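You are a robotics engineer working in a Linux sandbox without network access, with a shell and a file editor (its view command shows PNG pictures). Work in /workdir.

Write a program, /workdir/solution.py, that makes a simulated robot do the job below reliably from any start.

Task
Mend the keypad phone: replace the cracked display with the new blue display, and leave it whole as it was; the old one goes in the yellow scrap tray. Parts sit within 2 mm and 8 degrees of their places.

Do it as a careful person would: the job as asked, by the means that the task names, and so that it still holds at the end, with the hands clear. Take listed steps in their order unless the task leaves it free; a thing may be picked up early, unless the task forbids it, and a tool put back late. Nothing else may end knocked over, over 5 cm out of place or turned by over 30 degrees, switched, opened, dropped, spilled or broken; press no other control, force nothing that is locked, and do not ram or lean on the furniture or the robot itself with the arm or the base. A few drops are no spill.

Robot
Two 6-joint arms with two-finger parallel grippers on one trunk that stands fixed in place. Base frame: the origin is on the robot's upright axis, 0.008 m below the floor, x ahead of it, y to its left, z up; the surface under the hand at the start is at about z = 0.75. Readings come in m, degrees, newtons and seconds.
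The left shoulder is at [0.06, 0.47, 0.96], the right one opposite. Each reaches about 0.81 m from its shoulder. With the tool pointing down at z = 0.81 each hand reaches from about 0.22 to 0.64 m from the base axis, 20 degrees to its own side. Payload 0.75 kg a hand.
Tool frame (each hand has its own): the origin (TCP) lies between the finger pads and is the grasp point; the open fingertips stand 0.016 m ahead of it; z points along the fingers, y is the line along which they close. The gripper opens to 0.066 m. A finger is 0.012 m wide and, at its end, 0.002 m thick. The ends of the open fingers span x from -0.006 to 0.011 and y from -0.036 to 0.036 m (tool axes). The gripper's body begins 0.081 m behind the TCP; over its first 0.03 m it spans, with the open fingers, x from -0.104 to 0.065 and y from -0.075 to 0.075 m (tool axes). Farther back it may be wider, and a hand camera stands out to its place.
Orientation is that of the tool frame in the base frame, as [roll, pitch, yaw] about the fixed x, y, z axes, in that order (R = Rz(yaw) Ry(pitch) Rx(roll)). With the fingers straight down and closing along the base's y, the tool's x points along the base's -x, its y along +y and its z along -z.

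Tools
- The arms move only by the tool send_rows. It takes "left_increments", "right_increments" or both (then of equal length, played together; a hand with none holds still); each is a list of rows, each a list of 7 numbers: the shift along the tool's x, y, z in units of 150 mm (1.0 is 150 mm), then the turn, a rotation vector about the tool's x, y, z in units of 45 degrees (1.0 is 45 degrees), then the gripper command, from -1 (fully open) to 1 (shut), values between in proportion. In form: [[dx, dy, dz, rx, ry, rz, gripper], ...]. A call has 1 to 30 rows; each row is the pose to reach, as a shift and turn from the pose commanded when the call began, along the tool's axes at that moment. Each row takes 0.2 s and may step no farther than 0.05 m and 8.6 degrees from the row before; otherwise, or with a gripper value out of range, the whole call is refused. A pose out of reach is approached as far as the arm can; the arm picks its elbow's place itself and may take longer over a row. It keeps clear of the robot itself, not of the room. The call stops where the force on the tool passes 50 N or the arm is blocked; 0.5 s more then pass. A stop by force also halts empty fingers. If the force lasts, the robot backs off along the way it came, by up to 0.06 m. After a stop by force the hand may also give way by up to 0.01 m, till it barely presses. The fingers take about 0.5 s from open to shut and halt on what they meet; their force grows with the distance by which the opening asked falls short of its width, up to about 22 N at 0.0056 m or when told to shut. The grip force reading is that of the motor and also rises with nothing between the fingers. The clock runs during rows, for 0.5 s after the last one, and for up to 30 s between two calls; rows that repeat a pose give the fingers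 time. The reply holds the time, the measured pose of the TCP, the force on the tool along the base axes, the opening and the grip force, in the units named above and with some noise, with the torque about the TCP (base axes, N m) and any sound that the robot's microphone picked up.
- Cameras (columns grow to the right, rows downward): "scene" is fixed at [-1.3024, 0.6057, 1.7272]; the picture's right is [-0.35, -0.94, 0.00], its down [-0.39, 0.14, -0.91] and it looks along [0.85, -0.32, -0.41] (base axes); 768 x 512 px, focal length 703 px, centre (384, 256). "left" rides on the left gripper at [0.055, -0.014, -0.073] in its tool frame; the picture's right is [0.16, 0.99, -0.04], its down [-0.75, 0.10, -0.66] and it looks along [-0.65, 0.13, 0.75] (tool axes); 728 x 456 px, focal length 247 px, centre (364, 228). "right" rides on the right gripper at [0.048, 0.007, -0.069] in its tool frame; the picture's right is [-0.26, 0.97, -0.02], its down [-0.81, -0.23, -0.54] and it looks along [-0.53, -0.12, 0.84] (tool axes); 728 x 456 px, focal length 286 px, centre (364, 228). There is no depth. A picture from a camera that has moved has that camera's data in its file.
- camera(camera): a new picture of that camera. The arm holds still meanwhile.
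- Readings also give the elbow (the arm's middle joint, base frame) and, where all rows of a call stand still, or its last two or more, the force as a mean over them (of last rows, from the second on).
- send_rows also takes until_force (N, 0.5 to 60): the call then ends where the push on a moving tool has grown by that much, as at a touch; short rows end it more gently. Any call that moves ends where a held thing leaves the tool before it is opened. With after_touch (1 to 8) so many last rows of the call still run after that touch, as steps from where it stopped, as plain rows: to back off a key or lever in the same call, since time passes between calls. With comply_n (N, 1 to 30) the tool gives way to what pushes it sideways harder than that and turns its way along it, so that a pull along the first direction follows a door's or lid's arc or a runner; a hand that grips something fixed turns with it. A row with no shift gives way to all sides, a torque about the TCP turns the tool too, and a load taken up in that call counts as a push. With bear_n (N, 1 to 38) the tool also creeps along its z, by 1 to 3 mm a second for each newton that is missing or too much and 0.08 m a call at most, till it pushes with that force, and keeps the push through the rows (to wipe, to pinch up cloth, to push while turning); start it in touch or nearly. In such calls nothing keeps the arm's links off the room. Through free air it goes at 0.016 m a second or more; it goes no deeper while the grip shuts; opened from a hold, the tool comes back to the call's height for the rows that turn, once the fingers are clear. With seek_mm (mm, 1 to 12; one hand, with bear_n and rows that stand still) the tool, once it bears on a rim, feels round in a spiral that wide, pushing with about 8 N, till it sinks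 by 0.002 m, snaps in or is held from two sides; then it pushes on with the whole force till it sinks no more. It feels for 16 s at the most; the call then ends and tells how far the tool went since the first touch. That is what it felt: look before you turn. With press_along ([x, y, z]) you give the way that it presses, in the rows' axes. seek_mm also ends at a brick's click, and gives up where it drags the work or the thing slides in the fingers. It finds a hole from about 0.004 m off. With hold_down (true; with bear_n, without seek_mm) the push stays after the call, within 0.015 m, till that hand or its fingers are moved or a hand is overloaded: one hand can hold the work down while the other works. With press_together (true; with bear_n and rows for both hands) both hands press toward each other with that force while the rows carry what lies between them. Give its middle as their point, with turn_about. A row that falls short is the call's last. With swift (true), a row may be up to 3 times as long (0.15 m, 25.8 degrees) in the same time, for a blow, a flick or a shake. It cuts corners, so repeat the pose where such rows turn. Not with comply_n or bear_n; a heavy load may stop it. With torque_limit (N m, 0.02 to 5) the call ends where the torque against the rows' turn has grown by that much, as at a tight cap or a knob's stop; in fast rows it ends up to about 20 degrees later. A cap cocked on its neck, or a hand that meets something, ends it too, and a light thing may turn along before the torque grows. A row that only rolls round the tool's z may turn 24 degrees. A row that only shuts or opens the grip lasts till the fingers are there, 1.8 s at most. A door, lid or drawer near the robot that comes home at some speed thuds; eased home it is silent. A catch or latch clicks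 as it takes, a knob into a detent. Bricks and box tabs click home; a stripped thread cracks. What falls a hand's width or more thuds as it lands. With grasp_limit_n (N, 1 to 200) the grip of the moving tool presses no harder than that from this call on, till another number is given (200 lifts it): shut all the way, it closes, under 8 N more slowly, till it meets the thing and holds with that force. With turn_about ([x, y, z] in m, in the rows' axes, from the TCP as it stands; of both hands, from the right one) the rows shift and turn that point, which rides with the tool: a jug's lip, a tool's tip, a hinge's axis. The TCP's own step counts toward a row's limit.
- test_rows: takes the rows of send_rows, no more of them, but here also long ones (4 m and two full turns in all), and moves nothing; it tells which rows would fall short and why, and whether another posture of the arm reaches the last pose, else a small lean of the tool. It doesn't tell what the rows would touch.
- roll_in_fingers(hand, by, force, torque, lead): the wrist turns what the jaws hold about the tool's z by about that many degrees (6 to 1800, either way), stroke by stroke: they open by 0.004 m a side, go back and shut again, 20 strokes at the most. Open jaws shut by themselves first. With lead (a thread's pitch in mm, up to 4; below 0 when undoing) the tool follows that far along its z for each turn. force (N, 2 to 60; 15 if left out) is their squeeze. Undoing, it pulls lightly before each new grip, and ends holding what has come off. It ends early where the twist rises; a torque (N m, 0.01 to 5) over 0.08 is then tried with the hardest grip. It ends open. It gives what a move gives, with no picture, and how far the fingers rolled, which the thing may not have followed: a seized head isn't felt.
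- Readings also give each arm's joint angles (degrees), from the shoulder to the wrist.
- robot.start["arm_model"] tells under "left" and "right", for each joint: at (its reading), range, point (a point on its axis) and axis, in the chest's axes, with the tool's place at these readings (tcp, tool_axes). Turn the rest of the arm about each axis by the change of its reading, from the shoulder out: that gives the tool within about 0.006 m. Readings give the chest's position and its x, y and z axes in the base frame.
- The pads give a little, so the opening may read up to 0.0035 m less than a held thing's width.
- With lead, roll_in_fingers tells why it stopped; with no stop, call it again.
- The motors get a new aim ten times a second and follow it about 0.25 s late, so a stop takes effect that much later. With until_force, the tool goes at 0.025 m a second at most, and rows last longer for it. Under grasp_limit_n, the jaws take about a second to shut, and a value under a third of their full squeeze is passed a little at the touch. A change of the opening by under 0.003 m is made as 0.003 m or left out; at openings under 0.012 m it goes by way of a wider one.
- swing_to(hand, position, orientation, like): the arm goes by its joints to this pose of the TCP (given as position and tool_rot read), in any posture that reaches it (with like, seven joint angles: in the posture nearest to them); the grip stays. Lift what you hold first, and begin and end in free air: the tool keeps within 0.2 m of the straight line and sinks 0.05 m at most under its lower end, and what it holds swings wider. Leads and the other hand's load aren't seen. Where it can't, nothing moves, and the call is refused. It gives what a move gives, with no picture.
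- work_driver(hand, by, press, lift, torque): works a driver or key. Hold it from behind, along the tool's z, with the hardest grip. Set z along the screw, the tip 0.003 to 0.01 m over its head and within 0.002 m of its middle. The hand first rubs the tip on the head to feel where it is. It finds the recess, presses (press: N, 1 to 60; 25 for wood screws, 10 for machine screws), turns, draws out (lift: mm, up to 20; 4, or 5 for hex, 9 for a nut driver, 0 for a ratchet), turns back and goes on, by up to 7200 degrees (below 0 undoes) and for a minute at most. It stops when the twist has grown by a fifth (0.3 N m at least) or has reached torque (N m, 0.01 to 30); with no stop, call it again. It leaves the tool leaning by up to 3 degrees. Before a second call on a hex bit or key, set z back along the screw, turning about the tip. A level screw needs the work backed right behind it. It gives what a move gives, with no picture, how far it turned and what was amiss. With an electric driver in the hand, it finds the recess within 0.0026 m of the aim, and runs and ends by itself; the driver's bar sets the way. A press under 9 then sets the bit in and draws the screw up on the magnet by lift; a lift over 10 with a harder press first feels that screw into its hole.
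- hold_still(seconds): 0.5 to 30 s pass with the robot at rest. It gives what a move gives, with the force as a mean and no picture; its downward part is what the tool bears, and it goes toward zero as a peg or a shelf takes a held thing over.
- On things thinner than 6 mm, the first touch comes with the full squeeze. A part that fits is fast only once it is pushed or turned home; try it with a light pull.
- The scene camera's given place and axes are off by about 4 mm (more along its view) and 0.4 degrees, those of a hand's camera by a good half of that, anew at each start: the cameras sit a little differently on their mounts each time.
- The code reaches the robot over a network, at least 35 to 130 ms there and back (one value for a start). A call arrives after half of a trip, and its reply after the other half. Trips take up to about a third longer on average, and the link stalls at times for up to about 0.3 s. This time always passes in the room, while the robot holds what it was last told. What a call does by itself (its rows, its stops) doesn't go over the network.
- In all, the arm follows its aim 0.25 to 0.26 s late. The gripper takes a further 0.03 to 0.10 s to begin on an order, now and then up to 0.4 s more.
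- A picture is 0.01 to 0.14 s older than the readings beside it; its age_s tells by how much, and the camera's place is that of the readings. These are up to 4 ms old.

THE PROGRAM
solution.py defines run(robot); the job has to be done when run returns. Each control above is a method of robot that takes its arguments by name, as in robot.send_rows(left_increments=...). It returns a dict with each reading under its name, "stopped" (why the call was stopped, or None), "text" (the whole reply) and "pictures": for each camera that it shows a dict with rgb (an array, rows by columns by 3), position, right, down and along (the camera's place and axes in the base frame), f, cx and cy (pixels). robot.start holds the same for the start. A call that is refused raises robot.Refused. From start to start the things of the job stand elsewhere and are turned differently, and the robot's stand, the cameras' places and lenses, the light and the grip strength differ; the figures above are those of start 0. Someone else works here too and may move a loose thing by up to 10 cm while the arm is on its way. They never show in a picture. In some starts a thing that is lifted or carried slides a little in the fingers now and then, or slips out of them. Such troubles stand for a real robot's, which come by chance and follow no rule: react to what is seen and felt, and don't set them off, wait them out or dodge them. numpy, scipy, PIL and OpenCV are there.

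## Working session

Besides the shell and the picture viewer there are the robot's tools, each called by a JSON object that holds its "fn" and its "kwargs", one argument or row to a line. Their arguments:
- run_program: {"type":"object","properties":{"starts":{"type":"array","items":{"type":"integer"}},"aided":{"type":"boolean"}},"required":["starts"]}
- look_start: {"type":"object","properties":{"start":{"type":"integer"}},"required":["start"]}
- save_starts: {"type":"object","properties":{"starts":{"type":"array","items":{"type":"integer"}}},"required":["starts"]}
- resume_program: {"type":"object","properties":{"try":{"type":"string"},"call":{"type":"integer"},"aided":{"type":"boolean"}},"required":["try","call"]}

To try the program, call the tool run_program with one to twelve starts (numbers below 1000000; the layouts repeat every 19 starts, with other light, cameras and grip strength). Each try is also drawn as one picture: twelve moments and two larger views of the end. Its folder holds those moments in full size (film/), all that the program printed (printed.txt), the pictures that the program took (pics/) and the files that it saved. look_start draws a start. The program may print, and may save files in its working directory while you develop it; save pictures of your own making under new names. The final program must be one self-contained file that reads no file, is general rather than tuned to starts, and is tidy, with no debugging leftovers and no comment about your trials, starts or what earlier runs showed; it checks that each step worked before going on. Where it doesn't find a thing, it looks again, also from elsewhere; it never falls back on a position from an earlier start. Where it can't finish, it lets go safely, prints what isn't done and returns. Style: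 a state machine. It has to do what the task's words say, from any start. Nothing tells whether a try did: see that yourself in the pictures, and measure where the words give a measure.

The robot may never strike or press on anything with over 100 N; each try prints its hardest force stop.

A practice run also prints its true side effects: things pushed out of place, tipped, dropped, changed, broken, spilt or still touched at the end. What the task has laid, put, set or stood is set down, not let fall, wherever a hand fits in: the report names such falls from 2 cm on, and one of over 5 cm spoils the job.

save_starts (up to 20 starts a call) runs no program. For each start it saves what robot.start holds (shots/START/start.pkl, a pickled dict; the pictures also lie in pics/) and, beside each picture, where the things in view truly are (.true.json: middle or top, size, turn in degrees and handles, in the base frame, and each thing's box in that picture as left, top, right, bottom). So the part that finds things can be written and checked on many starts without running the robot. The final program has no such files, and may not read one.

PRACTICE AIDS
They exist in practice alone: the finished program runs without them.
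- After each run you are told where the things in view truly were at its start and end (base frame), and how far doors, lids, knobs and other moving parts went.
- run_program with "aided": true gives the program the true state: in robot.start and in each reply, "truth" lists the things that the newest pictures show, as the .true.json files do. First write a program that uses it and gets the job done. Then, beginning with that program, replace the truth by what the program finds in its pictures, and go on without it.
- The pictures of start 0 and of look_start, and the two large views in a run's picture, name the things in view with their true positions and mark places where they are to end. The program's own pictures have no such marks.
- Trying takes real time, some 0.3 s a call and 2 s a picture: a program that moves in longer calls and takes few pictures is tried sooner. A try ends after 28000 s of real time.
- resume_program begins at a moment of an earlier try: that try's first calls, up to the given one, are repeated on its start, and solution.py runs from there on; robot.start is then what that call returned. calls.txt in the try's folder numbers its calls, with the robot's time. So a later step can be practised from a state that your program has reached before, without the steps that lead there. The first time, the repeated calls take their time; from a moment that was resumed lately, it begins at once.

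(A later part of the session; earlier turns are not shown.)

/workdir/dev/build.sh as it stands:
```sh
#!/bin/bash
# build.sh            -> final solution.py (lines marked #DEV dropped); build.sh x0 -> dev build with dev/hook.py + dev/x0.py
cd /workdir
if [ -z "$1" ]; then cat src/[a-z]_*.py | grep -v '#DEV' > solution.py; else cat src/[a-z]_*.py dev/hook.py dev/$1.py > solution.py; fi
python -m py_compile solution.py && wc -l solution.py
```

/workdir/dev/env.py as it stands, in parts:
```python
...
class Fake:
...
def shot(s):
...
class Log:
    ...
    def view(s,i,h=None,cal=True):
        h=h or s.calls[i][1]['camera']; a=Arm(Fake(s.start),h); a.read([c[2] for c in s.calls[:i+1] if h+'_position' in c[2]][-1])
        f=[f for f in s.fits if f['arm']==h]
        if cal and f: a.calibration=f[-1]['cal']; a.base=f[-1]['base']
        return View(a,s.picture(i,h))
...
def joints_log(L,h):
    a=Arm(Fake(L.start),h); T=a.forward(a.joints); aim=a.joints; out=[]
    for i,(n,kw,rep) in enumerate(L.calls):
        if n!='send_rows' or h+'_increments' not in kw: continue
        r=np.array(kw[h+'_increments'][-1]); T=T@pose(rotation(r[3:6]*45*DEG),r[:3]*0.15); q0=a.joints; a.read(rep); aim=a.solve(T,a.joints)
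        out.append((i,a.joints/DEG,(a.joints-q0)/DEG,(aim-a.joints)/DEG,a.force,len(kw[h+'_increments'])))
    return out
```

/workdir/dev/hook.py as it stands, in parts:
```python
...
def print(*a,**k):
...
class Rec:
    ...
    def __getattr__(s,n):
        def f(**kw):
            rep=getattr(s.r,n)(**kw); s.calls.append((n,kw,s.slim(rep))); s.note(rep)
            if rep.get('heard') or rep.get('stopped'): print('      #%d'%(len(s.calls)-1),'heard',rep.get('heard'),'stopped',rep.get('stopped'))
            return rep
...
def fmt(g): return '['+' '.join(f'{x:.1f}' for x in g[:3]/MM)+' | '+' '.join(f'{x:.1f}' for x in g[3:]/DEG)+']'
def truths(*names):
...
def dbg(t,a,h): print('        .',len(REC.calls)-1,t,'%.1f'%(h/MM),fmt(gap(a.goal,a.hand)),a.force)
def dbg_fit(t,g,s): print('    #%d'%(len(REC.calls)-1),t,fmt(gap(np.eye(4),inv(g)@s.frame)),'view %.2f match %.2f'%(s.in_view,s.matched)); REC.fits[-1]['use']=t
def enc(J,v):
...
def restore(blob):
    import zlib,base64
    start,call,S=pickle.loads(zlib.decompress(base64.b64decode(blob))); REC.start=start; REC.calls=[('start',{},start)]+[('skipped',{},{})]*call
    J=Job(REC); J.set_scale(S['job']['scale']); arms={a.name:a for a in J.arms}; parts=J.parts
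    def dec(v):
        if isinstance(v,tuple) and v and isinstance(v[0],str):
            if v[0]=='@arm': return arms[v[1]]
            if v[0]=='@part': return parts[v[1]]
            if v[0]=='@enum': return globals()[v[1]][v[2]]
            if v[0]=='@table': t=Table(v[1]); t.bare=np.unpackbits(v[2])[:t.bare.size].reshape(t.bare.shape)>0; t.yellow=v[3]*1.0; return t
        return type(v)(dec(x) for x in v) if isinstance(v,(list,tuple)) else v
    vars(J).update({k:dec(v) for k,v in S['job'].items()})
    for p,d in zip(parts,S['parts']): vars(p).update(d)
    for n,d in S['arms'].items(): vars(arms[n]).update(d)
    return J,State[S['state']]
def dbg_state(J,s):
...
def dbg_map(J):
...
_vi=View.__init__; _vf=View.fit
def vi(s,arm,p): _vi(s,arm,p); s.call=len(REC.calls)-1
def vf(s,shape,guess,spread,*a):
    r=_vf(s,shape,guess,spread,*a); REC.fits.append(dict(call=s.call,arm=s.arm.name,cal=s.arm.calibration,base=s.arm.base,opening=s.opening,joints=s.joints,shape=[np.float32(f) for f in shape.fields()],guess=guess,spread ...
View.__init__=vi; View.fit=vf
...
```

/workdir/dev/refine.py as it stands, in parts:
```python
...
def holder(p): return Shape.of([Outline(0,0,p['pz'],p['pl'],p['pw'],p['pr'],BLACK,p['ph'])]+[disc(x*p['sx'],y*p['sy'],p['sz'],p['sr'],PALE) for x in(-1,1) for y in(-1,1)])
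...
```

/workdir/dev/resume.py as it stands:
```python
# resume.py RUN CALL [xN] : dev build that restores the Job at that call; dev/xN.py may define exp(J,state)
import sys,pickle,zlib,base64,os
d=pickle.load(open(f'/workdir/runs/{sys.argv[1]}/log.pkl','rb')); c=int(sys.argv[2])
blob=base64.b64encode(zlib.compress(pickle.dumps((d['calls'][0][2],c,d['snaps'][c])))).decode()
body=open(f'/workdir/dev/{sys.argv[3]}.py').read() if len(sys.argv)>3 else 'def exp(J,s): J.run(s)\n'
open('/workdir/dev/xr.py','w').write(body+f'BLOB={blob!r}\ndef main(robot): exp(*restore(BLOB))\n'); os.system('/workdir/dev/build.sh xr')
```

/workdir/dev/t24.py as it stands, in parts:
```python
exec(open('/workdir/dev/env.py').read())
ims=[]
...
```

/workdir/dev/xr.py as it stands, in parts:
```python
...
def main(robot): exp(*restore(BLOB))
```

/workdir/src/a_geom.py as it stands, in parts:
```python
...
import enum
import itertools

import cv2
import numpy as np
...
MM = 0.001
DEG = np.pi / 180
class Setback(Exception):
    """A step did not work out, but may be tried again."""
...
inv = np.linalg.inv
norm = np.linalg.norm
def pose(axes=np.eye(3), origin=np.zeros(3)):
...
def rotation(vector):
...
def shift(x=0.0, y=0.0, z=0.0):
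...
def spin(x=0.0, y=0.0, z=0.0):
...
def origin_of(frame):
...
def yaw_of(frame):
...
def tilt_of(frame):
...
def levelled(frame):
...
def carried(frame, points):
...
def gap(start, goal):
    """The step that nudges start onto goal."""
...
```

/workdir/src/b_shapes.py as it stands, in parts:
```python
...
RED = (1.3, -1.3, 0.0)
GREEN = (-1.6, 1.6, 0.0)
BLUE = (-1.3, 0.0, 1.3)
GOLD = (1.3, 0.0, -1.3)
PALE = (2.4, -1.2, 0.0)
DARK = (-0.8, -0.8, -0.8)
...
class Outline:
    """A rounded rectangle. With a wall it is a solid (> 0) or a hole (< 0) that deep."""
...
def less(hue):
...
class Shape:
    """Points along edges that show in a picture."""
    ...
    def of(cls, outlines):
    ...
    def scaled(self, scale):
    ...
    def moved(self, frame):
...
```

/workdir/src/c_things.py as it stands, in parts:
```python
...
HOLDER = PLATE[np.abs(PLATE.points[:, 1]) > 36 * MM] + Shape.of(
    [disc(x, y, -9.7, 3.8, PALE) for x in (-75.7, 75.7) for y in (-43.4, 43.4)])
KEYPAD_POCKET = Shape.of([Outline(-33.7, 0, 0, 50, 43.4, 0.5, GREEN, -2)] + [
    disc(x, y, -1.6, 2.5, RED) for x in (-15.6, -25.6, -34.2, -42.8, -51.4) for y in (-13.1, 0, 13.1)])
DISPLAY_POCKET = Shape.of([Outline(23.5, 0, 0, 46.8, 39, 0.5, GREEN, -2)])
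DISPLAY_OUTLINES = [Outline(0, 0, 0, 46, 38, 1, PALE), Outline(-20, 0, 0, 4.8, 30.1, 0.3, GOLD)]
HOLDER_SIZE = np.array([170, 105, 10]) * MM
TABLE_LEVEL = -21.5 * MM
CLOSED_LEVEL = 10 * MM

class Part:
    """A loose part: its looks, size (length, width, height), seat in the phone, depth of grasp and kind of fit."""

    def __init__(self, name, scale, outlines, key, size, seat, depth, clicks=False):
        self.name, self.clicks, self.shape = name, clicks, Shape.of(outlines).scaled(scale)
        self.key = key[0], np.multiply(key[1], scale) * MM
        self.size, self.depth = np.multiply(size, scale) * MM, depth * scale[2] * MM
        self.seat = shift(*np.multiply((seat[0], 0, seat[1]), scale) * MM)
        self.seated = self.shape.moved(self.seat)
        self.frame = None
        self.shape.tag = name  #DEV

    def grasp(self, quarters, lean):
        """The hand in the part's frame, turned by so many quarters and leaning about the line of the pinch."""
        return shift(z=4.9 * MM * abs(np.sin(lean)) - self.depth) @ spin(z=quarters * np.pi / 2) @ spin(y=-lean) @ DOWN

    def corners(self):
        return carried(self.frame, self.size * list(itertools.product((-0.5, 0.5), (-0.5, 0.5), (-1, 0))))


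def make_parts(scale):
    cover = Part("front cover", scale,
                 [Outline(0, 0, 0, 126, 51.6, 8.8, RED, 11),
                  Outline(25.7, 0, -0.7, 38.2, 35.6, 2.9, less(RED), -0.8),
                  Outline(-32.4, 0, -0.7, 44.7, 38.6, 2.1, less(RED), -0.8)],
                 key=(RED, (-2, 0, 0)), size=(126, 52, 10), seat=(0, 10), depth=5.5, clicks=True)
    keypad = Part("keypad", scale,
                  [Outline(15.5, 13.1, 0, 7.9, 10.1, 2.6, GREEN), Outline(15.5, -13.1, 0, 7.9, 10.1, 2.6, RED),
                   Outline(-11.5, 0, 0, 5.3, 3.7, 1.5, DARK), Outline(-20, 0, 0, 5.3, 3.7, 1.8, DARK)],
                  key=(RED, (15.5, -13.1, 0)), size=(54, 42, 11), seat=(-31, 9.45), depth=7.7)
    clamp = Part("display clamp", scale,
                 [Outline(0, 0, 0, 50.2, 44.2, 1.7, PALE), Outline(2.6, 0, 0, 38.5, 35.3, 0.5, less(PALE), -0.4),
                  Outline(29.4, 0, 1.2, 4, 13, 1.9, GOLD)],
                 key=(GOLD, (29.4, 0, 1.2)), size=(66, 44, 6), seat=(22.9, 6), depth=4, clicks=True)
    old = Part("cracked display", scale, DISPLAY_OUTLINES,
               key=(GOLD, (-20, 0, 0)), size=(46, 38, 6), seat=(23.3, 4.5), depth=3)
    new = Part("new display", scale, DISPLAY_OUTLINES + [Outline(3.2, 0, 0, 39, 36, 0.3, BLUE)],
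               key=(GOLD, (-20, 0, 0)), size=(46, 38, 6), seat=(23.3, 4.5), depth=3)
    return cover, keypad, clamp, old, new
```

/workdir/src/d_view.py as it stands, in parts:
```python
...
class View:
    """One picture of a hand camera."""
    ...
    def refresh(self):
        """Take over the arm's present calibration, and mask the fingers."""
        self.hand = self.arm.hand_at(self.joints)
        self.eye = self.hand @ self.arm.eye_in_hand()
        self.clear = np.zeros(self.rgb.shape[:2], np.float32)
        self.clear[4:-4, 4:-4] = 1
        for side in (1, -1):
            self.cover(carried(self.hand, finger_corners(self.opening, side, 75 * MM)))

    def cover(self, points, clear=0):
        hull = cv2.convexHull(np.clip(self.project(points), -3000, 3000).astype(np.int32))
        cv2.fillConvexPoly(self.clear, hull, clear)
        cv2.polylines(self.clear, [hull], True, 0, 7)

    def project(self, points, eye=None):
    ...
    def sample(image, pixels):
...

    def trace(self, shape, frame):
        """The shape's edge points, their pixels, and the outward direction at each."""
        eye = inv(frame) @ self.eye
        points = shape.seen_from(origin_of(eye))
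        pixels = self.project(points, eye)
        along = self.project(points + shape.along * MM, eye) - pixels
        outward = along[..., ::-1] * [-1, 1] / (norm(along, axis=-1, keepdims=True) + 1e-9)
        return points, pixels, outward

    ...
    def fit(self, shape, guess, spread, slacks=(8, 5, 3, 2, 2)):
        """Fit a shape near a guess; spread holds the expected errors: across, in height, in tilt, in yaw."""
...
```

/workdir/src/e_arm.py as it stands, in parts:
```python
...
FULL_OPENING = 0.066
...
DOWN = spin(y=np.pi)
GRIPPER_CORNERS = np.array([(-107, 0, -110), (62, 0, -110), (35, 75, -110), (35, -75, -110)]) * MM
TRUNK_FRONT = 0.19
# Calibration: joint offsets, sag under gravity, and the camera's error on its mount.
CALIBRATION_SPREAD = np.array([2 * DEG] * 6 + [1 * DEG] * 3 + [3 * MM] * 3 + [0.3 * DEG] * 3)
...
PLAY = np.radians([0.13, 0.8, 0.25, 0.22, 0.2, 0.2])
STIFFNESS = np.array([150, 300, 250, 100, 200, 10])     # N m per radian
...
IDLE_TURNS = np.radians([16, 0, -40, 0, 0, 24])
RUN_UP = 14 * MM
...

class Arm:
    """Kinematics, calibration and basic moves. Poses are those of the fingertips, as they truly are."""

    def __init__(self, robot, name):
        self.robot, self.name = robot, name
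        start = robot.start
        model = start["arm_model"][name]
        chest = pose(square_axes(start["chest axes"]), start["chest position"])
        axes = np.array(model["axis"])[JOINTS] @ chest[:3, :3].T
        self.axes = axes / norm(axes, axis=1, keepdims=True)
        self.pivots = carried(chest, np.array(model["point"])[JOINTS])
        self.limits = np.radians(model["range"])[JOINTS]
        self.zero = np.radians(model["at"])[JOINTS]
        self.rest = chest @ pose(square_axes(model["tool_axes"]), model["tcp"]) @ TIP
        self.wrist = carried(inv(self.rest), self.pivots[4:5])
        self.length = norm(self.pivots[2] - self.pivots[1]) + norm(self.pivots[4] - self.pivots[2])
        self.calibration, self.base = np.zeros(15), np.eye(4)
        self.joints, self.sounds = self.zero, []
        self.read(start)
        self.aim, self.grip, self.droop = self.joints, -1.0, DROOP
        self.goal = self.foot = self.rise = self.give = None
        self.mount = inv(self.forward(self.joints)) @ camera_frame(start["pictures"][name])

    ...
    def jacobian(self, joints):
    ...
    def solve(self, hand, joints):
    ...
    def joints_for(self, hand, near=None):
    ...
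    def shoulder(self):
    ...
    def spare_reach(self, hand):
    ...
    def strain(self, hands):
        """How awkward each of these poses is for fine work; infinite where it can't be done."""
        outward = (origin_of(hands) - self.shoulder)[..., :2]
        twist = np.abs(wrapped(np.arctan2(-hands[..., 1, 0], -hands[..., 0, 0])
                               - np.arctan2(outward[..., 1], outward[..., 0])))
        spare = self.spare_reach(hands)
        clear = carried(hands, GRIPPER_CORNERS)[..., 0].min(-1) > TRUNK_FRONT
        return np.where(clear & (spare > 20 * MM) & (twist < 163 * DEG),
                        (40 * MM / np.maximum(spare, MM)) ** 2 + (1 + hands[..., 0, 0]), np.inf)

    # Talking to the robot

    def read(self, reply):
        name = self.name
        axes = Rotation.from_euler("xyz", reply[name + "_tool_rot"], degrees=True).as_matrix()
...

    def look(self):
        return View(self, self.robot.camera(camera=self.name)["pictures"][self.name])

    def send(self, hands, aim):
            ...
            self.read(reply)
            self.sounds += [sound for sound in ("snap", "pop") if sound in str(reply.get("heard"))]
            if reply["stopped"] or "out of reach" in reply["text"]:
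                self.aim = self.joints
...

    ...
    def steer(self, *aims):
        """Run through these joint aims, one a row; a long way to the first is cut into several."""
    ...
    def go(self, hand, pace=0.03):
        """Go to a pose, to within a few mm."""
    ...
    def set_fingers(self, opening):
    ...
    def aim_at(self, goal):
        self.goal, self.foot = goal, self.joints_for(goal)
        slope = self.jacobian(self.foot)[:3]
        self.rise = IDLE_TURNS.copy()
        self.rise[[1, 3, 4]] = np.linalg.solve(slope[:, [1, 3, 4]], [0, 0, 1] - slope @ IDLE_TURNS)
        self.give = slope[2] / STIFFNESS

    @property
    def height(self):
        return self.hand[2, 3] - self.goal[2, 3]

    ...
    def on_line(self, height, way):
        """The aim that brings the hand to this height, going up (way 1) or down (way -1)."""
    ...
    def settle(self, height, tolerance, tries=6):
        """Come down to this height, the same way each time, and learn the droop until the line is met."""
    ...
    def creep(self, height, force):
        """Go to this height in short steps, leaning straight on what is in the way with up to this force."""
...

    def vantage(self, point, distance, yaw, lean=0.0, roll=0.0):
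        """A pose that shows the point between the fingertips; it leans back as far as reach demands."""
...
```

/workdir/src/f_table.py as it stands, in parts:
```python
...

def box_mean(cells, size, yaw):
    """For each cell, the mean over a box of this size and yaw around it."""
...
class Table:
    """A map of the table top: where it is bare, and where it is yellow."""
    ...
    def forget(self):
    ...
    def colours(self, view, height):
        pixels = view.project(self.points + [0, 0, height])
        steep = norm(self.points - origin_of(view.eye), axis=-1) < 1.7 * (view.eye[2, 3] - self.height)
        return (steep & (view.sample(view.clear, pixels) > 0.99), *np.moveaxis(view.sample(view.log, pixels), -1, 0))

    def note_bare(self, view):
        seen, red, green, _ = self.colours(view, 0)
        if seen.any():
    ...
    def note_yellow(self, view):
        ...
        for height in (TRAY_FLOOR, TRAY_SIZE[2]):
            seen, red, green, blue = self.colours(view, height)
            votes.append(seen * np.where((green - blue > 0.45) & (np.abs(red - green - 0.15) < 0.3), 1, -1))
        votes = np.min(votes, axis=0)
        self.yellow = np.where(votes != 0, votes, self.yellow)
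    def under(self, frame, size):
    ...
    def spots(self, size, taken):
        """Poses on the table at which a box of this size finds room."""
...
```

```bash
cd /workdir && python - <<'EOF'
import re
def sub(p,a,b,n=1):
    s=open(p).read(); assert a in s,(p,a); open(p,'w').write(s.replace(a,b) if n==0 else s.replace(a,b,n))
p='src/c_things.py'
sub(p,'''DISPLAY_POCKET = Shape.of([Outline(23.5, 0, 0, 46.8, 39, 0.5, GREEN, -2)])
DISPLAY_OUTLINES = [Outline(0, 0, 0, 46, 38, 1, PALE), Outline(-20, 0, 0, 4.8, 30.1, 0.3, GOLD)]
''','''GLASS = np.array(list(itertools.product((-10, -2, 6, 14), (-12, -4, 4, 12), [0]))) * MM
''')
s=open(p).read(); s=s[:s.index('class Part:')]+'''class Part:
    """A loose part of the phone.

    key is a hue with a point that has it; seat is the part's place along and above the body's top;
    the fingertips go depth below its top, and it begins to engage rim above its seat.
    """

    def __init__(self, name, scale, outlines, key, size, seat, depth, rim, clicks=False, grasp_at=0):
        self.name, self.clicks, self.shape = name, clicks, Shape.of(outlines).scaled(scale)
        unit = scale * MM
        self.key, self.size = (key[0], key[1] * unit), size * unit
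        self.depth, self.rim, self.grasp_at = depth * unit[2], rim * unit[2], grasp_at * unit[0]
        self.seat = shift(seat[0] * unit[0], 0, seat[1] * unit[2])
        self.seated = self.shape.moved(self.seat)
        self.frame = None
        self.shape.tag = name  #DEV

    def grasp(self, quarters, lean):
        """The hand in the part's frame, turned by so many quarters and leaning about the line of the pinch."""
        between = shift(self.grasp_at, 0, 4.9 * MM * abs(np.sin(lean)) - self.depth)
        return between @ spin(z=quarters * np.pi / 2) @ spin(y=-lean) @ DOWN

    def corners(self, frame):
        return carried(frame, self.size * list(itertools.product((-0.5, 0.5), (-0.5, 0.5), (-1, 0))))


def make_parts(scale):
    cover = Part("front cover", scale,
                 [Outline(0, 0, 0, 126, 51.6, 8.8, RED, 11),
                  Outline(25.7, 0, -0.7, 38.2, 35.6, 2.9, less(RED), -0.8),
                  Outline(-32.4, 0, -0.7, 44.7, 38.6, 2.1, less(RED), -0.8)],
                 key=(RED, (-2, 0, 0)), size=(126, 52, 10), seat=(0, 10), depth=5.5, rim=3, clicks=True, grasp_at=10)
    keypad = Part("keypad", scale,
                  [Outline(15.5, 13.1, 0, 7.9, 10.1, 2.6, GREEN), Outline(15.5, -13.1, 0, 7.9, 10.1, 2.6, RED),
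                   Outline(-11.5, 0, 0, 5.3, 3.7, 1.5, DARK), Outline(-20, 0, 0, 5.3, 3.7, 1.8, DARK)],
                  key=(RED, (15.5, -13.1, 0)), size=(54, 42, 11), seat=(-31, 9.45), depth=7.7, rim=2)
    clamp = Part("display clamp", scale,
                 [Outline(0, 0, 0, 50.2, 44.2, 1.7, PALE), Outline(2.6, 0, 0, 38.5, 35.3, 0.5, less(PALE), -0.4),
                  Outline(29.4, 0, 1.2, 4, 13, 1.9, GOLD)],
                 key=(GOLD, (29.4, 0, 1.2)), size=(66, 44, 6), seat=(22.9, 5.8), depth=4, rim=4.4, clicks=True)
    old, new = (Part(name, scale,
                     [Outline(0, 0, 0, 46.2, 38, 0.5, PALE), Outline(-20.6, 0, 0, 4.8, 30.1, 0.3, GOLD),
                      Outline(2.4, 0, 0, 38.1, 35.1, 0.3, glass)],
                     key=(GOLD, (-20.6, 0, 0)), size=(46, 38, 6), seat=(22.8, 4.4), depth=3, rim=2)
                for name, glass in (("cracked display", less(PALE)), ("new display", BLUE)))
    return cover, keypad, clamp, old, new


'''
open(p,'w').write(s)

p='src/d_view.py'
sub(p,'''    def cover(self, points, clear=0):
        hull = cv2.convexHull(np.clip(self.project(points), -3000, 3000).astype(np.int32))
        cv2.fillConvexPoly(self.clear, hull, clear)''','''    def mask(self, points):
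        hull = cv2.convexHull(np.clip(self.project(points), -3000, 3000).astype(np.int32))
        cv2.fillConvexPoly(self.clear, hull, 0)''')
sub(p,"self.cover(carried(","self.mask(carried(")
sub(p,'''    def trace(self, shape, frame):''','''    def colours(self, points):
        """Which of the points are in view, and the logarithms of their red, green and blue."""
        pixels = self.project(points)
        return self.sample(self.clear, pixels) > 0.99, np.moveaxis(self.sample(self.log, pixels), -1, 0)

    def trace(self, shape, frame):''')

p='src/f_table.py'
sub(p,'''        pixels = view.project(self.points + [0, 0, height])
        steep = norm(self.points - origin_of(view.eye), axis=-1) < 1.7 * (view.eye[2, 3] - self.height)
        return (steep & (view.sample(view.clear, pixels) > 0.99), *np.moveaxis(view.sample(view.log, pixels), -1, 0))
''','''        seen, colours = view.colours(self.points + [0, 0, height])
        steep = norm(self.points - origin_of(view.eye), axis=-1) < 1.7 * (view.eye[2, 3] - self.height)
        return seen & steep, colours
''')
sub(p,"seen, red, green, _ = self.colours(view, 0)","seen, (red, green, _) = self.colours(view, 0)")
sub(p,'''            seen, red, green, blue = self.colours(view, height)
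            votes.append(seen * np.where((green - blue > 0.45) & (np.abs(red - green - 0.15) < 0.3), 1, -1))
''','''            seen, colours = self.colours(view, height)
            votes.append(seen * np.where(is_yellow(*colours), 1, -1))
''')
sub(p,'''def box_mean(''','''def is_yellow(red, green, blue):
    return (green - blue > 0.45) & (np.abs(red - green - 0.15) < 0.3)


def box_mean(''')

p='src/e_arm.py'
sub(p,'''    def __init__(self, robot, name):
        self.robot, self.name = robot, name''','''    def __init__(self, robot, name, sounds):
        self.robot, self.name, self.sounds = robot, name, sounds''')
sub(p,"self.joints, self.sounds = self.zero, []","self.joints = self.zero")
sub(p,'''    def look(self):
        return View(self, self.robot.camera(camera=self.name)["pictures"][self.name])
''','''    def listen(self, reply):
        self.sounds += re.findall("snap|pop", str(reply.get("heard")))

    def look(self):
        reply = self.robot.camera(camera=self.name)
        self.listen(reply)
        return View(self, reply["pictures"][self.name])
''')
sub(p,'''            self.sounds += [sound for sound in ("snap", "pop") if sound in str(reply.get("heard"))]
''','''            self.listen(reply)
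''')
sub(p,'''        slope = self.jacobian(self.foot)[:3]
        self.rise = IDLE_TURNS.copy()
        self.rise[[1, 3, 4]] = np.linalg.solve(slope[:, [1, 3, 4]], [0, 0, 1] - slope @ IDLE_TURNS)
        self.give = slope[2] / STIFFNESS
''','''        slope = self.jacobian(self.foot)
        self.give = slope[2] / STIFFNESS
        if tilt_of(goal @ DOWN) < 35 * DEG:
            self.rise = IDLE_TURNS.copy()
            self.rise[[1, 3, 4]] = np.linalg.solve(slope[:3, [1, 3, 4]], [0, 0, 1] - slope[:3] @ IDLE_TURNS)
        else:
            self.rise = np.linalg.solve(slope, np.eye(6)[2])
''')
sub(p,'''TRUNK_FRONT = 0.19
''','''TRUNK_FRONT, TRUNK_TOP = 0.175, 0.84
''')
sub(p,".min(-1) > TRUNK_FRONT\n",".min(-1) > TRUNK_FRONT + 15 * MM\n")
sub(p,'''class Arm:
''','''def gripper_balls(opening):
    """The middles and radii of balls that hold the gripper and its camera, all but the fingertips."""
    fingers = [(x, side * (opening / MM / 2 + y), z, radius)
               for x, y, z, radius in ((-3, 10, -45, 15), (-6, 20, -88, 26)) for side in (1, -1)]
    body = [(50, 0, -92, 24), (-80, 0, -115, 32), (0, 25, -125, 42), (0, -25, -125, 42), (0, 0, -190, 40)]
    balls = np.array(fingers + body) * MM
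    return balls[:, :3], balls[:, 3]


class Arm:
''')
sub(p,'''    # Talking to the robot
''','''    def way_beside(self, other, point):
        """Poses that bring the shut fingertips in from the side and down on a point under the other hand."""
        angles = list(itertools.product(range(-90, 91, 10), range(-65, -39, 5), range(-90, 91, 10)))
        ends = pose(Rotation.from_euler("ZYZ", angles, degrees=True).as_matrix(), point) @ DOWN
        stops = np.array([(0, 130, 25), (0, 85, 20), (0, 40, 18), (0, 0, 15), (0, 0, 0)]) * MM
        ways = pose(origin=stops * [1, np.sign(self.shoulder[1]), 1]) @ ends[:, None]
        (mine, radii), (theirs, their_radii) = gripper_balls(0), gripper_balls(other.opening)
        mine, theirs = carried(ways, mine), carried(other.hand, theirs)
        room = (np.min([(norm(mine[..., None, :] - theirs, axis=-1) - their_radii).min(-1),
                        np.maximum(mine[..., 0] - TRUNK_FRONT, mine[..., 2] - TRUNK_TOP),
                        mine[..., 2] - point[2] + 10 * MM], axis=0) - radii).min((1, 2))
        room = np.minimum(room, self.spare_reach(ends) - 15 * MM)
        for index in np.argsort(-room)[:np.sum(room > 0)]:
            joints = self.joints_for(ends[index])
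            if joints[4] > 25 * DEG and np.abs(joints[[3, 5]]).max() < 150 * DEG:
                print('    brace', angles[index], room[index] / MM, joints / DEG)  #DEV
                return ways[index]
        raise Setback(f"there is no room for the {self.name} hand beside the other")

    # Talking to the robot
''')
sub('src/a_geom.py','import itertools\n','import itertools\nimport re\n')
EOF
cat > src/g_job.py <<'EOF'
# ---------------------------------------------------------------- the job

# Expected errors of a guessed pose: across, in height, in tilt and in yaw.
ROUGH = (15 * MM, 20 * MM, 3 * DEG, 10 * DEG)
LYING = (6 * MM, 6 * MM, 0.7 * DEG, 8 * DEG)
LOOSE = (4 * MM, 4 * MM, 6 * DEG, 5 * DEG)
CLOSE = (2 * MM, 2 * MM, 0.5 * DEG, 1 * DEG)
# Views of the closed phone for calibration: distance, yaw, lean and roll.
FAR_VIEWS = [(0.14, 0, 0, 0), (0.12, 40, 5, 0), (0.12, -40, 5, 0)]
NEAR_VIEWS = [(0.06, -60, 0, 0), (0.06, 0, 0, 14), (0.07, 0, 20, 0), (0.06, 0, 0, -14), (0.06, 60, 0, 0)]
CARRY_HEIGHT = 44 * MM
TOUCH, HOLD, PUSH, PULL, PRESS = 5, 14, 22, 28, 38      # newtons
MOST_SETBACKS, MOST_STEPS = 8, 400


class Place(enum.Enum):
    TABLE = "on the table"
    TRAY = "in the scrap tray"
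    PHONE = "in the phone"


State = enum.Enum("State", "FIND_PHONE CALIBRATE SURVEY PLAN GRIP PULL BRACE LIFT PARK SCRAP INSERT PRESS "
                           "CHECK NEXT RECOVER SEARCH GIVE_UP FINISH END")


class Job:
    """The state machine: each state is the method of its name, and gives the next state."""

    def __init__(self, robot):
        self.robot, self.sounds = robot, []
        self.arms = [Arm(robot, name, self.sounds) for name in ("left", "right")]
        self.high = min(arm.hand[2, 3] for arm in self.arms)
        self.set_scale(np.array([0.97, 0.97, 0.88]))
        self.main = self.helper = self.arm = self.phone = self.table = self.tray = self.board = None
        self.grasp = self.width = self.then = None
        self.pulling, self.setbacks, self.bad_widths, self.heard_before = False, 0, [], 0

    def set_scale(self, scale):
        self.scale = scale
        self.cover, self.keypad, self.clamp, self.old, self.new = self.parts = make_parts(scale)
        self.closed = HOLDER.scaled(scale) + self.cover.seated + self.keypad.seated
        self.todo = [(self.cover, Place.TABLE), (self.keypad, Place.TABLE), (self.clamp, Place.TABLE),
                     (self.old, Place.TRAY), (self.new, Place.PHONE), (self.clamp, Place.PHONE),
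                     (self.keypad, Place.PHONE), (self.cover, Place.PHONE)]

    @property
    def part(self):
        return self.todo[0][0]

    @property
    def place(self):
        return self.todo[0][1]

    def run(self):
        state = State.FIND_PHONE
        state = vars(self).pop('resumed', state)  #DEV
        for step in itertools.count():
            if state is State.END:
                return
            if step == MOST_STEPS:
                state = State.GIVE_UP
            dbg_state(self, state)  #DEV
            try:
                state = getattr(self, state.name.lower())()
            except (Setback, self.robot.Refused) as trouble:
                print(f"Setback: {trouble}")
                state = self.after_setback(state)

    def after_setback(self, state):
        self.setbacks += 1
        if state in (State.GIVE_UP, State.FINISH):
            return State.FINISH if state is State.GIVE_UP else State.END
        if self.setbacks > MOST_SETBACKS:
            return State.GIVE_UP
        if self.board is None:
            return State.FIND_PHONE if self.table is None else State.SURVEY
        return State.RECOVER

    # Getting about

    def withdraw(self, arm):
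        aside = shift(0.30, 0.75 * arm.shoulder[1], self.high) @ DOWN
        if norm(gap(arm.hand, aside)[:3]) > 0.03:
            arm.go(shift(z=np.clip(self.high - 0.2 - arm.hand[2, 3], 0.03, 0.08)) @ arm.hand)
            arm.go(aside, pace=0.04)

    def use(self, arm):
        self.arm = arm
        self.withdraw(self.arms[arm is self.arms[0]])

    def travel(self, goal, above=20 * MM):
        """Go low over the things to a point above the goal."""
        arm, level = self.arm, self.table.height + CARRY_HEIGHT
        if arm.hand[2, 3] < level - 3 * MM:
            arm.go(shift(z=level - arm.hand[2, 3]) @ arm.hand, pace=0.008)
        arm.go(shift(z=max(level - goal[2, 3], above)) @ goal, pace=0.02)
        arm.aim_at(goal)

    # Finding things

    def sight_phone(self, view, heights, near, radius):
        return view.search(self.closed, (RED, np.array([0, 0, CLOSED_LEVEL])), heights, near, radius, ROUGH)

    def first_views(self):
        for arm in self.arms:
            yield arm.look()
        for x, y in ((0.24, 0.05), (0.24, 0.16), (0.34, 0.05)):
            for arm in self.arms:
                self.use(arm)
                arm.go(shift(x, np.sign(arm.shoulder[1]) * y, self.high) @ DOWN)
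                yield arm.look()

    def find_phone(self):
        for view in self.first_views():
            sighting = self.sight_phone(view, self.high - np.arange(0.14, 0.40, 0.02), np.array([0.4, 0]), 0.35)
            if sighting:
                self.phone = levelled(sighting.frame)
                self.main, self.helper = sorted(self.arms, key=lambda arm: norm(arm.shoulder - origin_of(self.phone)))
                return State.CALIBRATE
        raise Setback("the phone is not to be seen")

    def study_phone(self, arm):
        """Calibrate an arm on the closed phone, whose size is measured on the way. Gives the phone's pose."""
        self.use(arm)
        phone, views, frames = self.phone, [], []
        heading = np.arctan2(*(origin_of(phone) - arm.shoulder)[1::-1])
        for plan in (FAR_VIEWS, NEAR_VIEWS):
            for distance, yaw, lean, roll in plan:
                arm.go(arm.vantage(origin_of(phone), distance, heading / 3 + yaw * DEG, lean * DEG, roll * DEG))
                view = arm.look()
                sighting = view.fit(self.closed, phone, ROUGH) or self.sight_phone(
                    view, phone[2, 3] + np.arange(-0.04, 0.06, 0.012), origin_of(phone), 0.1)
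                if sighting:
                    views.append(view)
                    frames.append(sighting.frame)
                    phone = levelled(sighting.frame)
            if len(views) < len(plan) - 1:
                raise Setback(f"the {arm.name} camera lost sight of the phone")
            for _ in range(2):
                phone, growth = arm.calibrate(views, frames, self.closed)
                self.set_scale(self.scale * growth)
                frames = [view.fit(self.closed, phone, CLOSE).frame for view in views]
        print('   ', arm.name, 'res %.2f' % arm.residual, len(views), 'scale', self.scale * 100, 'phone', origin_of(phone) / MM)  #DEV
        return phone

    def calibrate(self):
        self.phone = seen_by_helper = self.study_phone(self.helper)
        self.phone = self.study_phone(self.main)
        self.helper.base = self.phone @ inv(seen_by_helper)
        self.table = Table(self.phone[2, 3] + TABLE_LEVEL * self.scale[2])
        for part in self.parts:
            part.frame = self.phone @ part.seat
        return State.SURVEY

    def mistaken(self, view, part, sighting):
        """Whether one display has been taken for the other."""
        _, (red, _, blue) = view.colours(carried(sighting.frame, GLASS))
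        if part in (self.old, self.new): print('      blue %.2f' % np.median(blue - red), part.name)  #DEV
        return part is (self.old if np.median(blue - red) > 0.5 else self.new)

    def spot(self, view, part, near, radius):
        """Look for a part that lies on the table or on something low."""
        heights = self.table.height + part.size[2] + np.array([0, 10, 20, 30]) * MM
        for _ in range(2):
            sighting = view.search(part.shape, part.key, heights, near, radius, LYING)
            if not (sighting and self.mistaken(view, part, sighting)):
                return sighting
            view.mask(part.corners(sighting.frame))
        return None

    def overviews(self, arm):
        """Views of an arm's side of the table, from other places after each setback."""
        self.use(arm)
        if arm.grip > -1:
            arm.set_fingers(FULL_OPENING)
        x, first, height = [(0.29, 0.02, 0.22), (0.33, 0.05, 0.17), (0.27, -0.02, 0.25)][self.setbacks // 2 % 3]
        for y in first + np.array([0, 0.16, 0.32]):
            arm.go(shift(x, np.sign(arm.shoulder[1]) * y, self.table.height + height) @ spin(y=10 * DEG) @ DOWN)
            yield arm.look()

    def look_for(self, part):
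        """Map the table anew, and find the part and the tray on it."""
        views = [view for arm in sorted(self.arms, key=lambda arm: arm is not self.arm) for view in self.overviews(arm)]
        self.table.forget()
        for view in views:
            self.table.note_bare(view)
            self.table.note_yellow(view)
        tray = self.table.tray()
        self.tray = self.tray if tray is None else tray
        dbg_map(self)  #DEV
        if self.tray is None:
            raise Setback("the scrap tray is not to be seen")
        found = list(filter(None, (self.spot(view, part, origin_of(view.hand), 0.32) for view in views)))
        if not found:
            raise Setback(f"the {part.name} is not to be seen")
        part.frame = levelled(max(found, key=lambda sighting: sighting.matched * sighting.in_view).frame)

    def survey(self):
        self.look_for(self.new)
        self.board = self.new.frame
        return State.PLAN

    def search(self):
        self.look_for(self.part)
        return State.PLAN

    def sight_part(self, view):
        """Find the part where it lies under the hand. Tells whether it is about where it was thought to be."""
        part = self.part
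        sighting = view.fit(part.shape, part.frame, LOOSE)
        if not sighting or sighting.matched < 0.7:
            sighting = self.spot(view, part, origin_of(part.frame), 0.14) or sighting
            sighting = view.fit(part.shape, sighting.frame, LOOSE)
        dbg_fit('take', part.frame, sighting)  #DEV
        if not sighting:
            raise Setback(f"the {part.name} is not where it was")
        frame = sighting.frame if tilt_of(sighting.frame) > 4 * DEG else levelled(sighting.frame)
        moved, part.frame = gap(part.frame, frame), frame
        return norm(moved[:3]) < 15 * MM and norm(moved[3:]) < 10 * DEG

    def sight_held(self):
        """Measure how the part sits in the fingers. Gives the view."""
        self.expect_held()
        part, view = self.part, self.arm.look()
        guesses = (view.hand @ shift(x * MM) @ spin(y=turn * DEG) @ inv(self.grasp)
                   for turn in (0, 12, -12) for x in (0, 5, -5))
        held = max((view.fit(part.shape, guess, LOOSE) for guess in guesses), key=lambda sighting: sighting.matched)
        dbg_fit('held', view.hand @ inv(self.grasp), held)  #DEV
        if held:
            self.grasp = inv(held.frame) @ view.hand
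        part.frame = view.hand @ inv(self.grasp)
        return view

    def sight_body(self, view, guess):
        """The pose of the phone's body, by what shows of it beside the part."""
        beside = {self.cover: self.keypad.seated, self.keypad: self.clamp.seated}
        body = view.fit(beside.get(self.part, KEYPAD_POCKET.scaled(self.scale)), guess, CLOSE, (6, 4, 3, 2, 2))
        dbg_fit('body', guess, body)  #DEV
        return body.frame if body.in_view > 0.15 and body.matched > 0.7 else guess

    def off_seat(self, body):
        """The part's pose as seen from its seat in the body."""
        return inv(body @ self.part.seat) @ self.part.frame

    def at_seat(self):
        return norm(origin_of(self.off_seat(self.phone))) < 6 * MM

    # Choosing

    def tray_pose(self, arm, grasp):
        """The best pose for the cracked display in the tray, and its cost."""
        yaws = np.arange(0, 360, 15) * DEG
        frames = self.tray @ shift(z=self.old.size[2]) @ pose(rotation(yaws[:, None] * [0, 0, 1]))
        across = (inv(self.tray) @ frames @ grasp)[:, 1, 1] ** 2
        costs = arm.strain(frames @ grasp) + 1.5 * across
        return frames[costs.argmin()], costs.min()

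    def plan(self):
        """Choose arm and grasp; where none serves for the whole way, the part goes by way of the table."""
        part, options = self.part, []
        turns = range(4) if part in (self.old, self.new) else (0, 2)
        for arm, quarters, lean in itertools.product([self.main] if self.at_seat() else self.arms,
                                                     turns, range(-24, 25, 4)):
            grasp, width = part.grasp(quarters, lean * DEG), part.size[1 - quarters % 2]
            cost = arm.strain(part.frame @ grasp) + (lean / 10) ** 2 + (quarters > 0) + 9 * self.bad_widths.count(width)
            options.append((cost + 12, arm, grasp, width, State.PARK))
            if self.place is Place.TRAY:
                options.append((cost + self.tray_pose(arm, grasp)[1], arm, grasp, width, State.SCRAP))
            if self.place is Place.PHONE and arm is self.main and quarters == 0:
                options.append((cost + arm.strain(self.phone @ part.seat @ grasp), arm, grasp, width, State.INSERT))
        cost, arm, self.grasp, self.width, self.then = min(options, key=lambda option: option[0])
        if np.isinf(cost):
            raise Setback(f"the {part.name} is out of reach")
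        print('   ', arm.name, 'cost %.1f' % cost, 'yaw %.0f' % (yaw_of(self.grasp @ DOWN) / DEG), 'lean %.0f' % (180 - tilt_of(self.grasp) / DEG), self.then)  #DEV
        self.use(arm)
        return State.GRIP

    def free_spot(self):
        """A pose for the part on the bare table, within reach of the arm that needs it next."""
        part, table = self.part, self.table
        taken = table.under(self.phone, HOLDER_SIZE * self.scale) | table.under(self.board, 2 * self.new.size)
        taken |= np.roll(~table.bare & (table.points[..., 0] > self.phone[0, 3] + 0.08), -9, axis=0)
        for other in self.parts:
            if other is not part:
                taken |= table.under(other.frame, other.size)
        taker = self.main
        if self.place is Place.TRAY:
            taker = min(self.arms, key=lambda arm: norm(arm.shoulder - origin_of(self.tray)))
        for margin in (16 * MM, 6 * MM, 0):
            room = part.size + 14 * MM + margin + 24 * MM * np.abs(self.grasp[:3, 1])
            frames = table.spots(room, taken) @ shift(z=part.size[2])
            way = origin_of(frames) - origin_of(self.phone)
            costs = (self.arm.strain(frames @ self.grasp) + 8 * norm(way, axis=1)
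                     + np.minimum(*(taker.strain(frames @ part.grasp(0, lean * DEG)) + lean / 10 for lean in (0, 12))))
            if self.place is Place.TABLE:
                costs += 3 * np.isfinite(self.helper.strain(frames @ part.grasp(0, 20 * DEG)))
            if np.isfinite(costs).any() and costs.min() < (np.inf if margin == 0 else 7):
                print('    spot', origin_of(frames[costs.argmin()]) / MM, 'yaw %.0f cost %.1f margin %.0f' % (yaw_of(frames[costs.argmin()]) / DEG, costs.min(), margin / MM))  #DEV
                return frames[costs.argmin()]
        raise Setback(f"there is no room for the {part.name} on the table")

    # Taking a part

    def holding(self):
        return self.arm.grip > 0.99 and self.arm.opening > 15 * MM

    def expect_held(self):
        if not self.holding():
            raise Setback(f"the {self.part.name} slipped out of the fingers")

    def grip(self):
        arm, part = self.arm, self.part
        self.travel(part.frame @ self.grasp, above=35 * MM)
        arm.set_fingers(self.width + 14 * MM)
        for clearance in (7 * MM, 3 * MM):
            if not self.sight_part(arm.look()):
                return State.PLAN
            arm.aim_at(part.frame @ self.grasp)
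            if arm.off_line > 0.8 * MM or arm.height > part.depth + RUN_UP:
                arm.settle(part.depth + clearance, 0.8 * MM)
        if self.at_seat(): print('    was', fmt(gap(np.eye(4), self.off_seat(self.sight_body(LASTVIEW, self.phone)))))  #DEV
        arm.creep(0, TOUCH)
        if arm.height < 1.2 * MM:
            arm.set_fingers(0)
        print('    width %.1f for %.1f' % (arm.opening / MM, self.width / MM), fmt(gap(arm.goal, arm.hand)))  #DEV
        if abs(arm.opening - self.width) > 4 * MM:
            arm.set_fingers(self.width + 14 * MM)
            self.bad_widths.append(self.width)
            raise Setback(f"the fingers didn't get hold of the {part.name}")
        self.grasp = inv(part.frame) @ arm.hand
        self.pulling = part.clicks and self.at_seat()
        arm.aim_at(arm.hand)
        return State.PULL if self.pulling else State.LIFT

    def pull(self):
        """Pull a part out of its catch. If the phone's body comes along, push it back into its holder."""
        arm = self.arm
        if arm.height < 4 * MM:
            arm.creep(4.5 * MM, PULL)
        body = self.sight_body(self.sight_held(), shift(z=arm.height / 3) @ self.phone)
        print('    apart', fmt(gap(np.eye(4), self.off_seat(body))), 'height %.1f' % (arm.height / MM)); truths('body')  #DEV
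        if self.off_seat(body)[2, 3] > 2 * MM:
            self.pulling = False
            return State.LIFT
        came_along = body[2, 3] - self.phone[2, 3] > arm.height / 2
        if not came_along or self.setbacks > MOST_SETBACKS:
            raise Setback(f"the {self.part.name} doesn't come off")
        self.setbacks += 1
        arm.creep(-3 * MM, PUSH)
        arm.ease()
        return State.BRACE

    def brace(self):
        """Pull again while the other hand holds the phone down at its lower end."""
        helper = self.helper
        level = self.keypad.seat[2, 3] if self.part is self.cover else 0
        *way, goal = helper.way_beside(self.main, origin_of(self.phone @ shift(-44 * MM * self.scale[0], 0, level)))
        helper.set_fingers(0)
        passed = []
        try:
            for hand in [shift(z=0.06) @ way[0]] + way:
                helper.go(hand, pace=0.01 if passed else 0.03)
                passed.append(hand)
            helper.aim_at(goal)
            helper.creep(-10 * MM, HOLD)
            print('    helper', fmt(gap(helper.goal, helper.hand)), helper.force); helper.look(); self.main.look()  #DEV
            self.main.creep(3 * MM, PULL)
            helper.creep(helper.height + 4 * MM, TOUCH)
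        finally:
            for hand in reversed(passed):
                helper.go(hand, pace=0.01)
            self.withdraw(helper)
        return State.PULL

    def lift(self):
        arm = self.arm
        if arm.height < self.part.size[2]:
            arm.creep(self.part.size[2], HOLD)
        self.expect_held()
        if arm.height < 3 * MM:
            self.release()
            raise Setback(f"the {self.part.name} is stuck")
        return self.then

    # Putting a part down

    def release(self):
        arm = self.arm
        self.part.frame = levelled(arm.hand @ inv(self.grasp))
        arm.ease()
        arm.set_fingers(arm.opening + 8 * MM)
        arm.steer(*[arm.on_line(arm.height + rise * MM, 1) for rise in (2, 6, 10, 14)])

    def set_down(self, frame):
        arm = self.arm
        arm.aim_at(frame @ self.grasp)
        arm.settle(8 * MM, 2.5 * MM)
        arm.creep(-8 * MM, TOUCH)
        self.expect_held()
        print('    touch', fmt(gap(arm.goal, arm.hand)), arm.force)  #DEV
        if arm.height > 4 * MM:
            self.table.bare &= ~self.table.under(frame, self.part.size)
            raise Setback(f"something is in the way of the {self.part.name}")
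        self.release()

    def park(self):
        frame = self.free_spot()
        self.travel(frame @ self.grasp)
        self.sight_held()
        self.set_down(frame)
        return State.NEXT if self.place is Place.TABLE else State.PLAN

    def scrap(self):
        arm, part = self.arm, self.part
        for _ in range(4):
            self.travel(self.tray_pose(arm, self.grasp)[0] @ self.grasp, above=40 * MM)
            view = self.sight_held()
            view.mask(part.corners(part.frame))
            self.table.note_yellow(view)
            tray = self.table.tray()
            if tray is None:
                self.set_down_nearby()
                return State.SEARCH
            moved, self.tray = norm(gap(self.tray, tray)[:3]), tray
            dbg_map(self)  #DEV
            frame, cost = self.tray_pose(arm, self.grasp)
            if np.isinf(cost):
                return State.PARK
            if moved < 12 * MM:
                break
        self.set_down(frame)
        view = arm.look()
        self.sight_part(view)
        seen, colours = view.colours(carried(part.frame, Outline(0, 0, 0, 62, 50, 8, GOLD).points))
        print('    yellow %.2f' % is_yellow(*colours)[seen].mean()); truths('cracked', 'scrap tray')  #DEV
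        if is_yellow(*colours)[seen].sum() < 0.6 * seen.sum():
            raise Setback(f"the {part.name} doesn't lie in the tray")
        return State.NEXT

    def insert(self):
        """Lower the part onto its seat, again and again until it sinks in."""
        arm, part = self.arm, self.part
        self.travel(self.phone @ part.seat @ self.grasp)
        self.heard_before = len(self.sounds)
        for attempt in range(9):
            if attempt % 3 == 0:
                arm.settle(part.size[2] + 6 * MM, 1.5 * MM)
                view = self.sight_held()
                view.mask(part.corners(part.frame))
                if part is not self.cover:
                    self.phone = self.sight_body(view, self.phone)
                goal = self.phone @ part.seat @ self.grasp
                if arm.spare_reach(goal) < 10 * MM or (part.seat @ self.grasp)[2, 3] < -0.3 * MM:
                    return State.PARK
                arm.aim_at(goal)
            arm.settle(part.rim + 2.5 * MM, 0.5 * MM)
            arm.creep(-2 * MM, TOUCH)
            print('    peck', fmt(gap(arm.goal, arm.hand)), arm.force, self.sounds[self.heard_before:])  #DEV
            if arm.height < (1.6 if part.clicks else 0.6) * MM:
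                break
        if part.clicks and not self.clicked():
            arm.creep(-2 * MM, PUSH)
            print('    push', fmt(gap(arm.goal, arm.hand)), arm.force, self.sounds[self.heard_before:])  #DEV
        self.expect_held()
        self.release()
        return State.CHECK

    def clicked(self):
        return self.sounds[self.heard_before:][-1:] == ["snap"]

    def press(self):
        """Press the part home with the fingertips on its two side rails."""
        arm, part = self.arm, self.part
        hand = part.frame @ pose(self.grasp[:3, :3])
        arm.aim_at(hand)
        arm.set_fingers(part.size[1] - 7 * MM)
        arm.settle(4 * MM, 0.6 * MM)
        arm.creep(-4 * MM, PRESS)
        print('    press', fmt(gap(arm.goal, arm.hand)), arm.force, arm.opening, self.sounds[self.heard_before:])  #DEV
        arm.ease()
        arm.go(shift(z=15 * MM) @ hand, pace=0.005)
        if not self.clicked():
            raise Setback(f"the {part.name} doesn't click home")
        return State.NEXT

    def check(self):
        """See that the part sits in its seat, and that no catch has been left open."""
        arm, part = self.arm, self.part
        arm.set_fingers(FULL_OPENING)
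        view = arm.look()
        self.phone = self.sight_body(view, self.phone)
        sighting = view.fit(part.shape, self.phone @ part.seat, LOOSE)
        dbg_fit('check', self.phone @ part.seat, sighting); truths('body', part.name[-6:] if part is not self.new else 'new')  #DEV
        if not sighting:
            raise Setback(f"the {part.name} is not in its seat")
        part.frame = sighting.frame
        off = part.corners(self.off_seat(self.phone)) - part.corners(np.eye(4))
        print('    off', np.abs(off[:, :2]).max() / MM, off[:, 2].max() / MM)  #DEV
        if not self.clicked() and (np.abs(off[:, :2]).max() > 2 * MM or off[:, 2].max() > (3 if part.clicks else 1.3) * MM):
            raise Setback(f"the {part.name} sits askew")
        open_catches = sum(later.clicks for later, place in self.todo[1:] if place is Place.PHONE)
        if part.clicks and (not self.clicked() or self.sounds.count("pop") - self.sounds.count("snap") > open_catches):
            return State.PRESS
        return State.NEXT

    def next(self):
        self.todo.pop(0)
        self.setbacks, self.bad_widths = 0, []
        return State.PLAN if self.todo else State.FINISH

    # When something has gone wrong, and the end

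    def let_go(self):
        """Lower what the hand holds until it rests, and open the fingers."""
        self.arm.aim_at(self.arm.hand)
        self.arm.creep(self.table.height - self.arm.hand[2, 3], TOUCH)
        self.release()
        self.pulling = False

    def recover(self):
        if self.pulling:
            self.let_go()
        self.arm.go(shift(z=15 * MM) @ self.arm.hand, pace=0.005)
        if self.holding():
            return State.PARK
        return State.SEARCH if self.arm.grip > 0.99 or self.setbacks % 2 == 0 else State.PLAN

    def give_up(self):
        print("Not done: " + "; ".join(f"{part.name} {place.value}" for part, place in self.todo))
        if self.arm is not None and self.holding():
            self.let_go()
        return State.FINISH

    def finish(self):
        for arm in self.arms:
            self.withdraw(arm)
        return State.END


def run(robot):
    Job(robot).run()
EOF
python - <<'EOF'
def sub(p,a,b,n=1):
    s=open(p).read(); assert a in s,(p,a); open(p,'w').write(s.replace(a,b) if n==0 else s.replace(a,b,n))
sub('src/g_job.py','''                self.set_down_nearby()
''','''                self.park()
''')
sub('src/e_arm.py','''    def vantage(''','''    def ease(self):
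        """Take the push off the hand where it stands."""
        self.steer(self.joints - self.droop - 0.5 * PLAY * np.sign(self.rise))

    def vantage(''')
sub('dev/hook.py',"def vi(s,arm,p): _vi(s,arm,p); s.call=len(REC.calls)-1","def vi(s,arm,p):\n    global LASTVIEW\n    _vi(s,arm,p); s.call=len(REC.calls)-1; LASTVIEW=s")
sub('dev/hook.py',"    return J,State[S['state']]","    for a in J.arms: a.sounds=J.sounds\n    J.resumed=State[S['state']]\n    return J,State[S['state']]")
sub('dev/hook.py',"REC.fits[-1]['use']=t","[f for f in REC.fits if f['frame'] is s.frame][-1]['use']=t")
sub('dev/hook.py',"'heard',rep.get('heard'),'stopped',rep.get('stopped'))","'heard',rep.get('heard'),'stopped',rep.get('stopped'),[s.calls[-2][2].get(k[:-11]+'_contact_force') for k in kw if 'incr' in k])")
sub('dev/resume.py',"J.run(s)","J.run()")
sub('dev/env.py',"Arm(Fake(s.start),h)","Arm(Fake(s.start),h,[])")
sub('dev/env.py',"Arm(Fake(L.start),h)","Arm(Fake(L.start),h,[])")
EOF
dev/build.sh x0; cd dev; cat > t25.py <<'EOF'
from env import *
for s in range(19):
    d,T=shot(s); t=T['red front cover']; arms=[Arm(Fake(d),h,[]) for h in('left','right')]
    top=shift(*t['centre'][:2],t['foot_top_z'][1])@spin(z=(t['yaw']+90)*DEG); arms.sort(key=lambda a:norm(a.shoulder-origin_of(top))); m,h=arms
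    k=max(t['size'])/0.126
    lean=min(range(-24,25,4),key=lambda l:m.strain(top@shift(0.01,0,-0.005)@spin(y=-l*DEG)@DOWN)+(l/10)**2)
    m.joints=m.joints_for(top@shift(0.01,0,-0.005)@spin(y=-lean*DEG)@DOWN); m.opening=0.052*k
    h.joints=h.joints_for(shift(0.30, 0.75 * h.shoulder[1], 1.04) @ DOWN)
    t0=time.time(); print(s,end=' ')
    try: h.way_beside(m,origin_of(top@shift(-0.044*k)))
    except Setback as e: print(e)
print(time.time()-t0)
EOF
python t25.py
```

```text
1398 solution.py
0     brace (-10, -50, 30) 11.734889454233462 [ 76.888  52.     74.072 -64.051  51.52  138.316]
1     brace (80, -60, -90) 5.310726236021024 [ 46.382  54.469  79.301 105.951  29.99  -36.72 ]
2     brace (-80, -60, 80) 9.178286701188949 [ 50.415  54.842 101.161 138.512  40.268 -81.897]
3     brace (-30, -55, -50) 10.597485151078459 [ 68.437  62.007  73.649 -96.4    30.845  71.904]
4     brace (30, -60, 60) 8.995831732043637 [ 66.312  56.229  72.977 -95.9    31.069  57.034]
5     brace (-30, -55, -90) 12.619419192907218 [ 71.918  54.143  72.56  -80.068  33.795  15.322]
6     brace (80, -60, -90) 8.83974596215565 [ 58.338  61.222  87.975 143.635  32.704 -69.496]
7     brace (-30, -60, 90) 7.8712496179650575 [  64.971   62.643   72.756 -107.298   31.294 -140.745]
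8     brace (-30, -55, -50) 12.441992918378123 [ 71.207  53.122  84.516 -97.187  32.969  75.205]
9     brace (70, -60, -70) 9.357212837194476 [ 50.581  51.597  99.018 148.234  33.245 -92.66 ]
10     brace (40, -60, 60) 10.349364905389082 [  67.978   49.231   94.945 -128.762   31.457   88.112]
11     brace (-80, -60, 80) 3.7689203345804 [ 46.197  72.141  55.334  94.831  28.94  -34.067]
12     brace (50, -55, 50) 11.023729916229435 [  67.531   55.845   94.749 -148.161   27.947  111.496]
13     brace (-30, -60, -60) 9.133607727049526 [ 64.509  62.45   62.847 -90.426  29.414  49.426]
14     brace (-80, -60, 90) 8.83974596215565 [ 59.665  54.329  86.95  136.738  26.112 -60.349]
15     brace (-20, -55, -60) 14.36408902767628 [ 70.666  65.566  48.944 -64.152  44.778  30.677]
16     brace (70, -60, -80) 9.178286701188949 [ 53.882  63.411  82.62  149.542  28.426 -80.934]
17     brace (0, -55, 60) 13.852256751641304 [ 76.933  64.009  51.322 -61.146  65.636  44.78 ]
18     brace (-40, -55, -90) 12.550978783248109 [  71.615   49.959   85.854 -103.108   26.208   33.955]
0.03820061683654785
```

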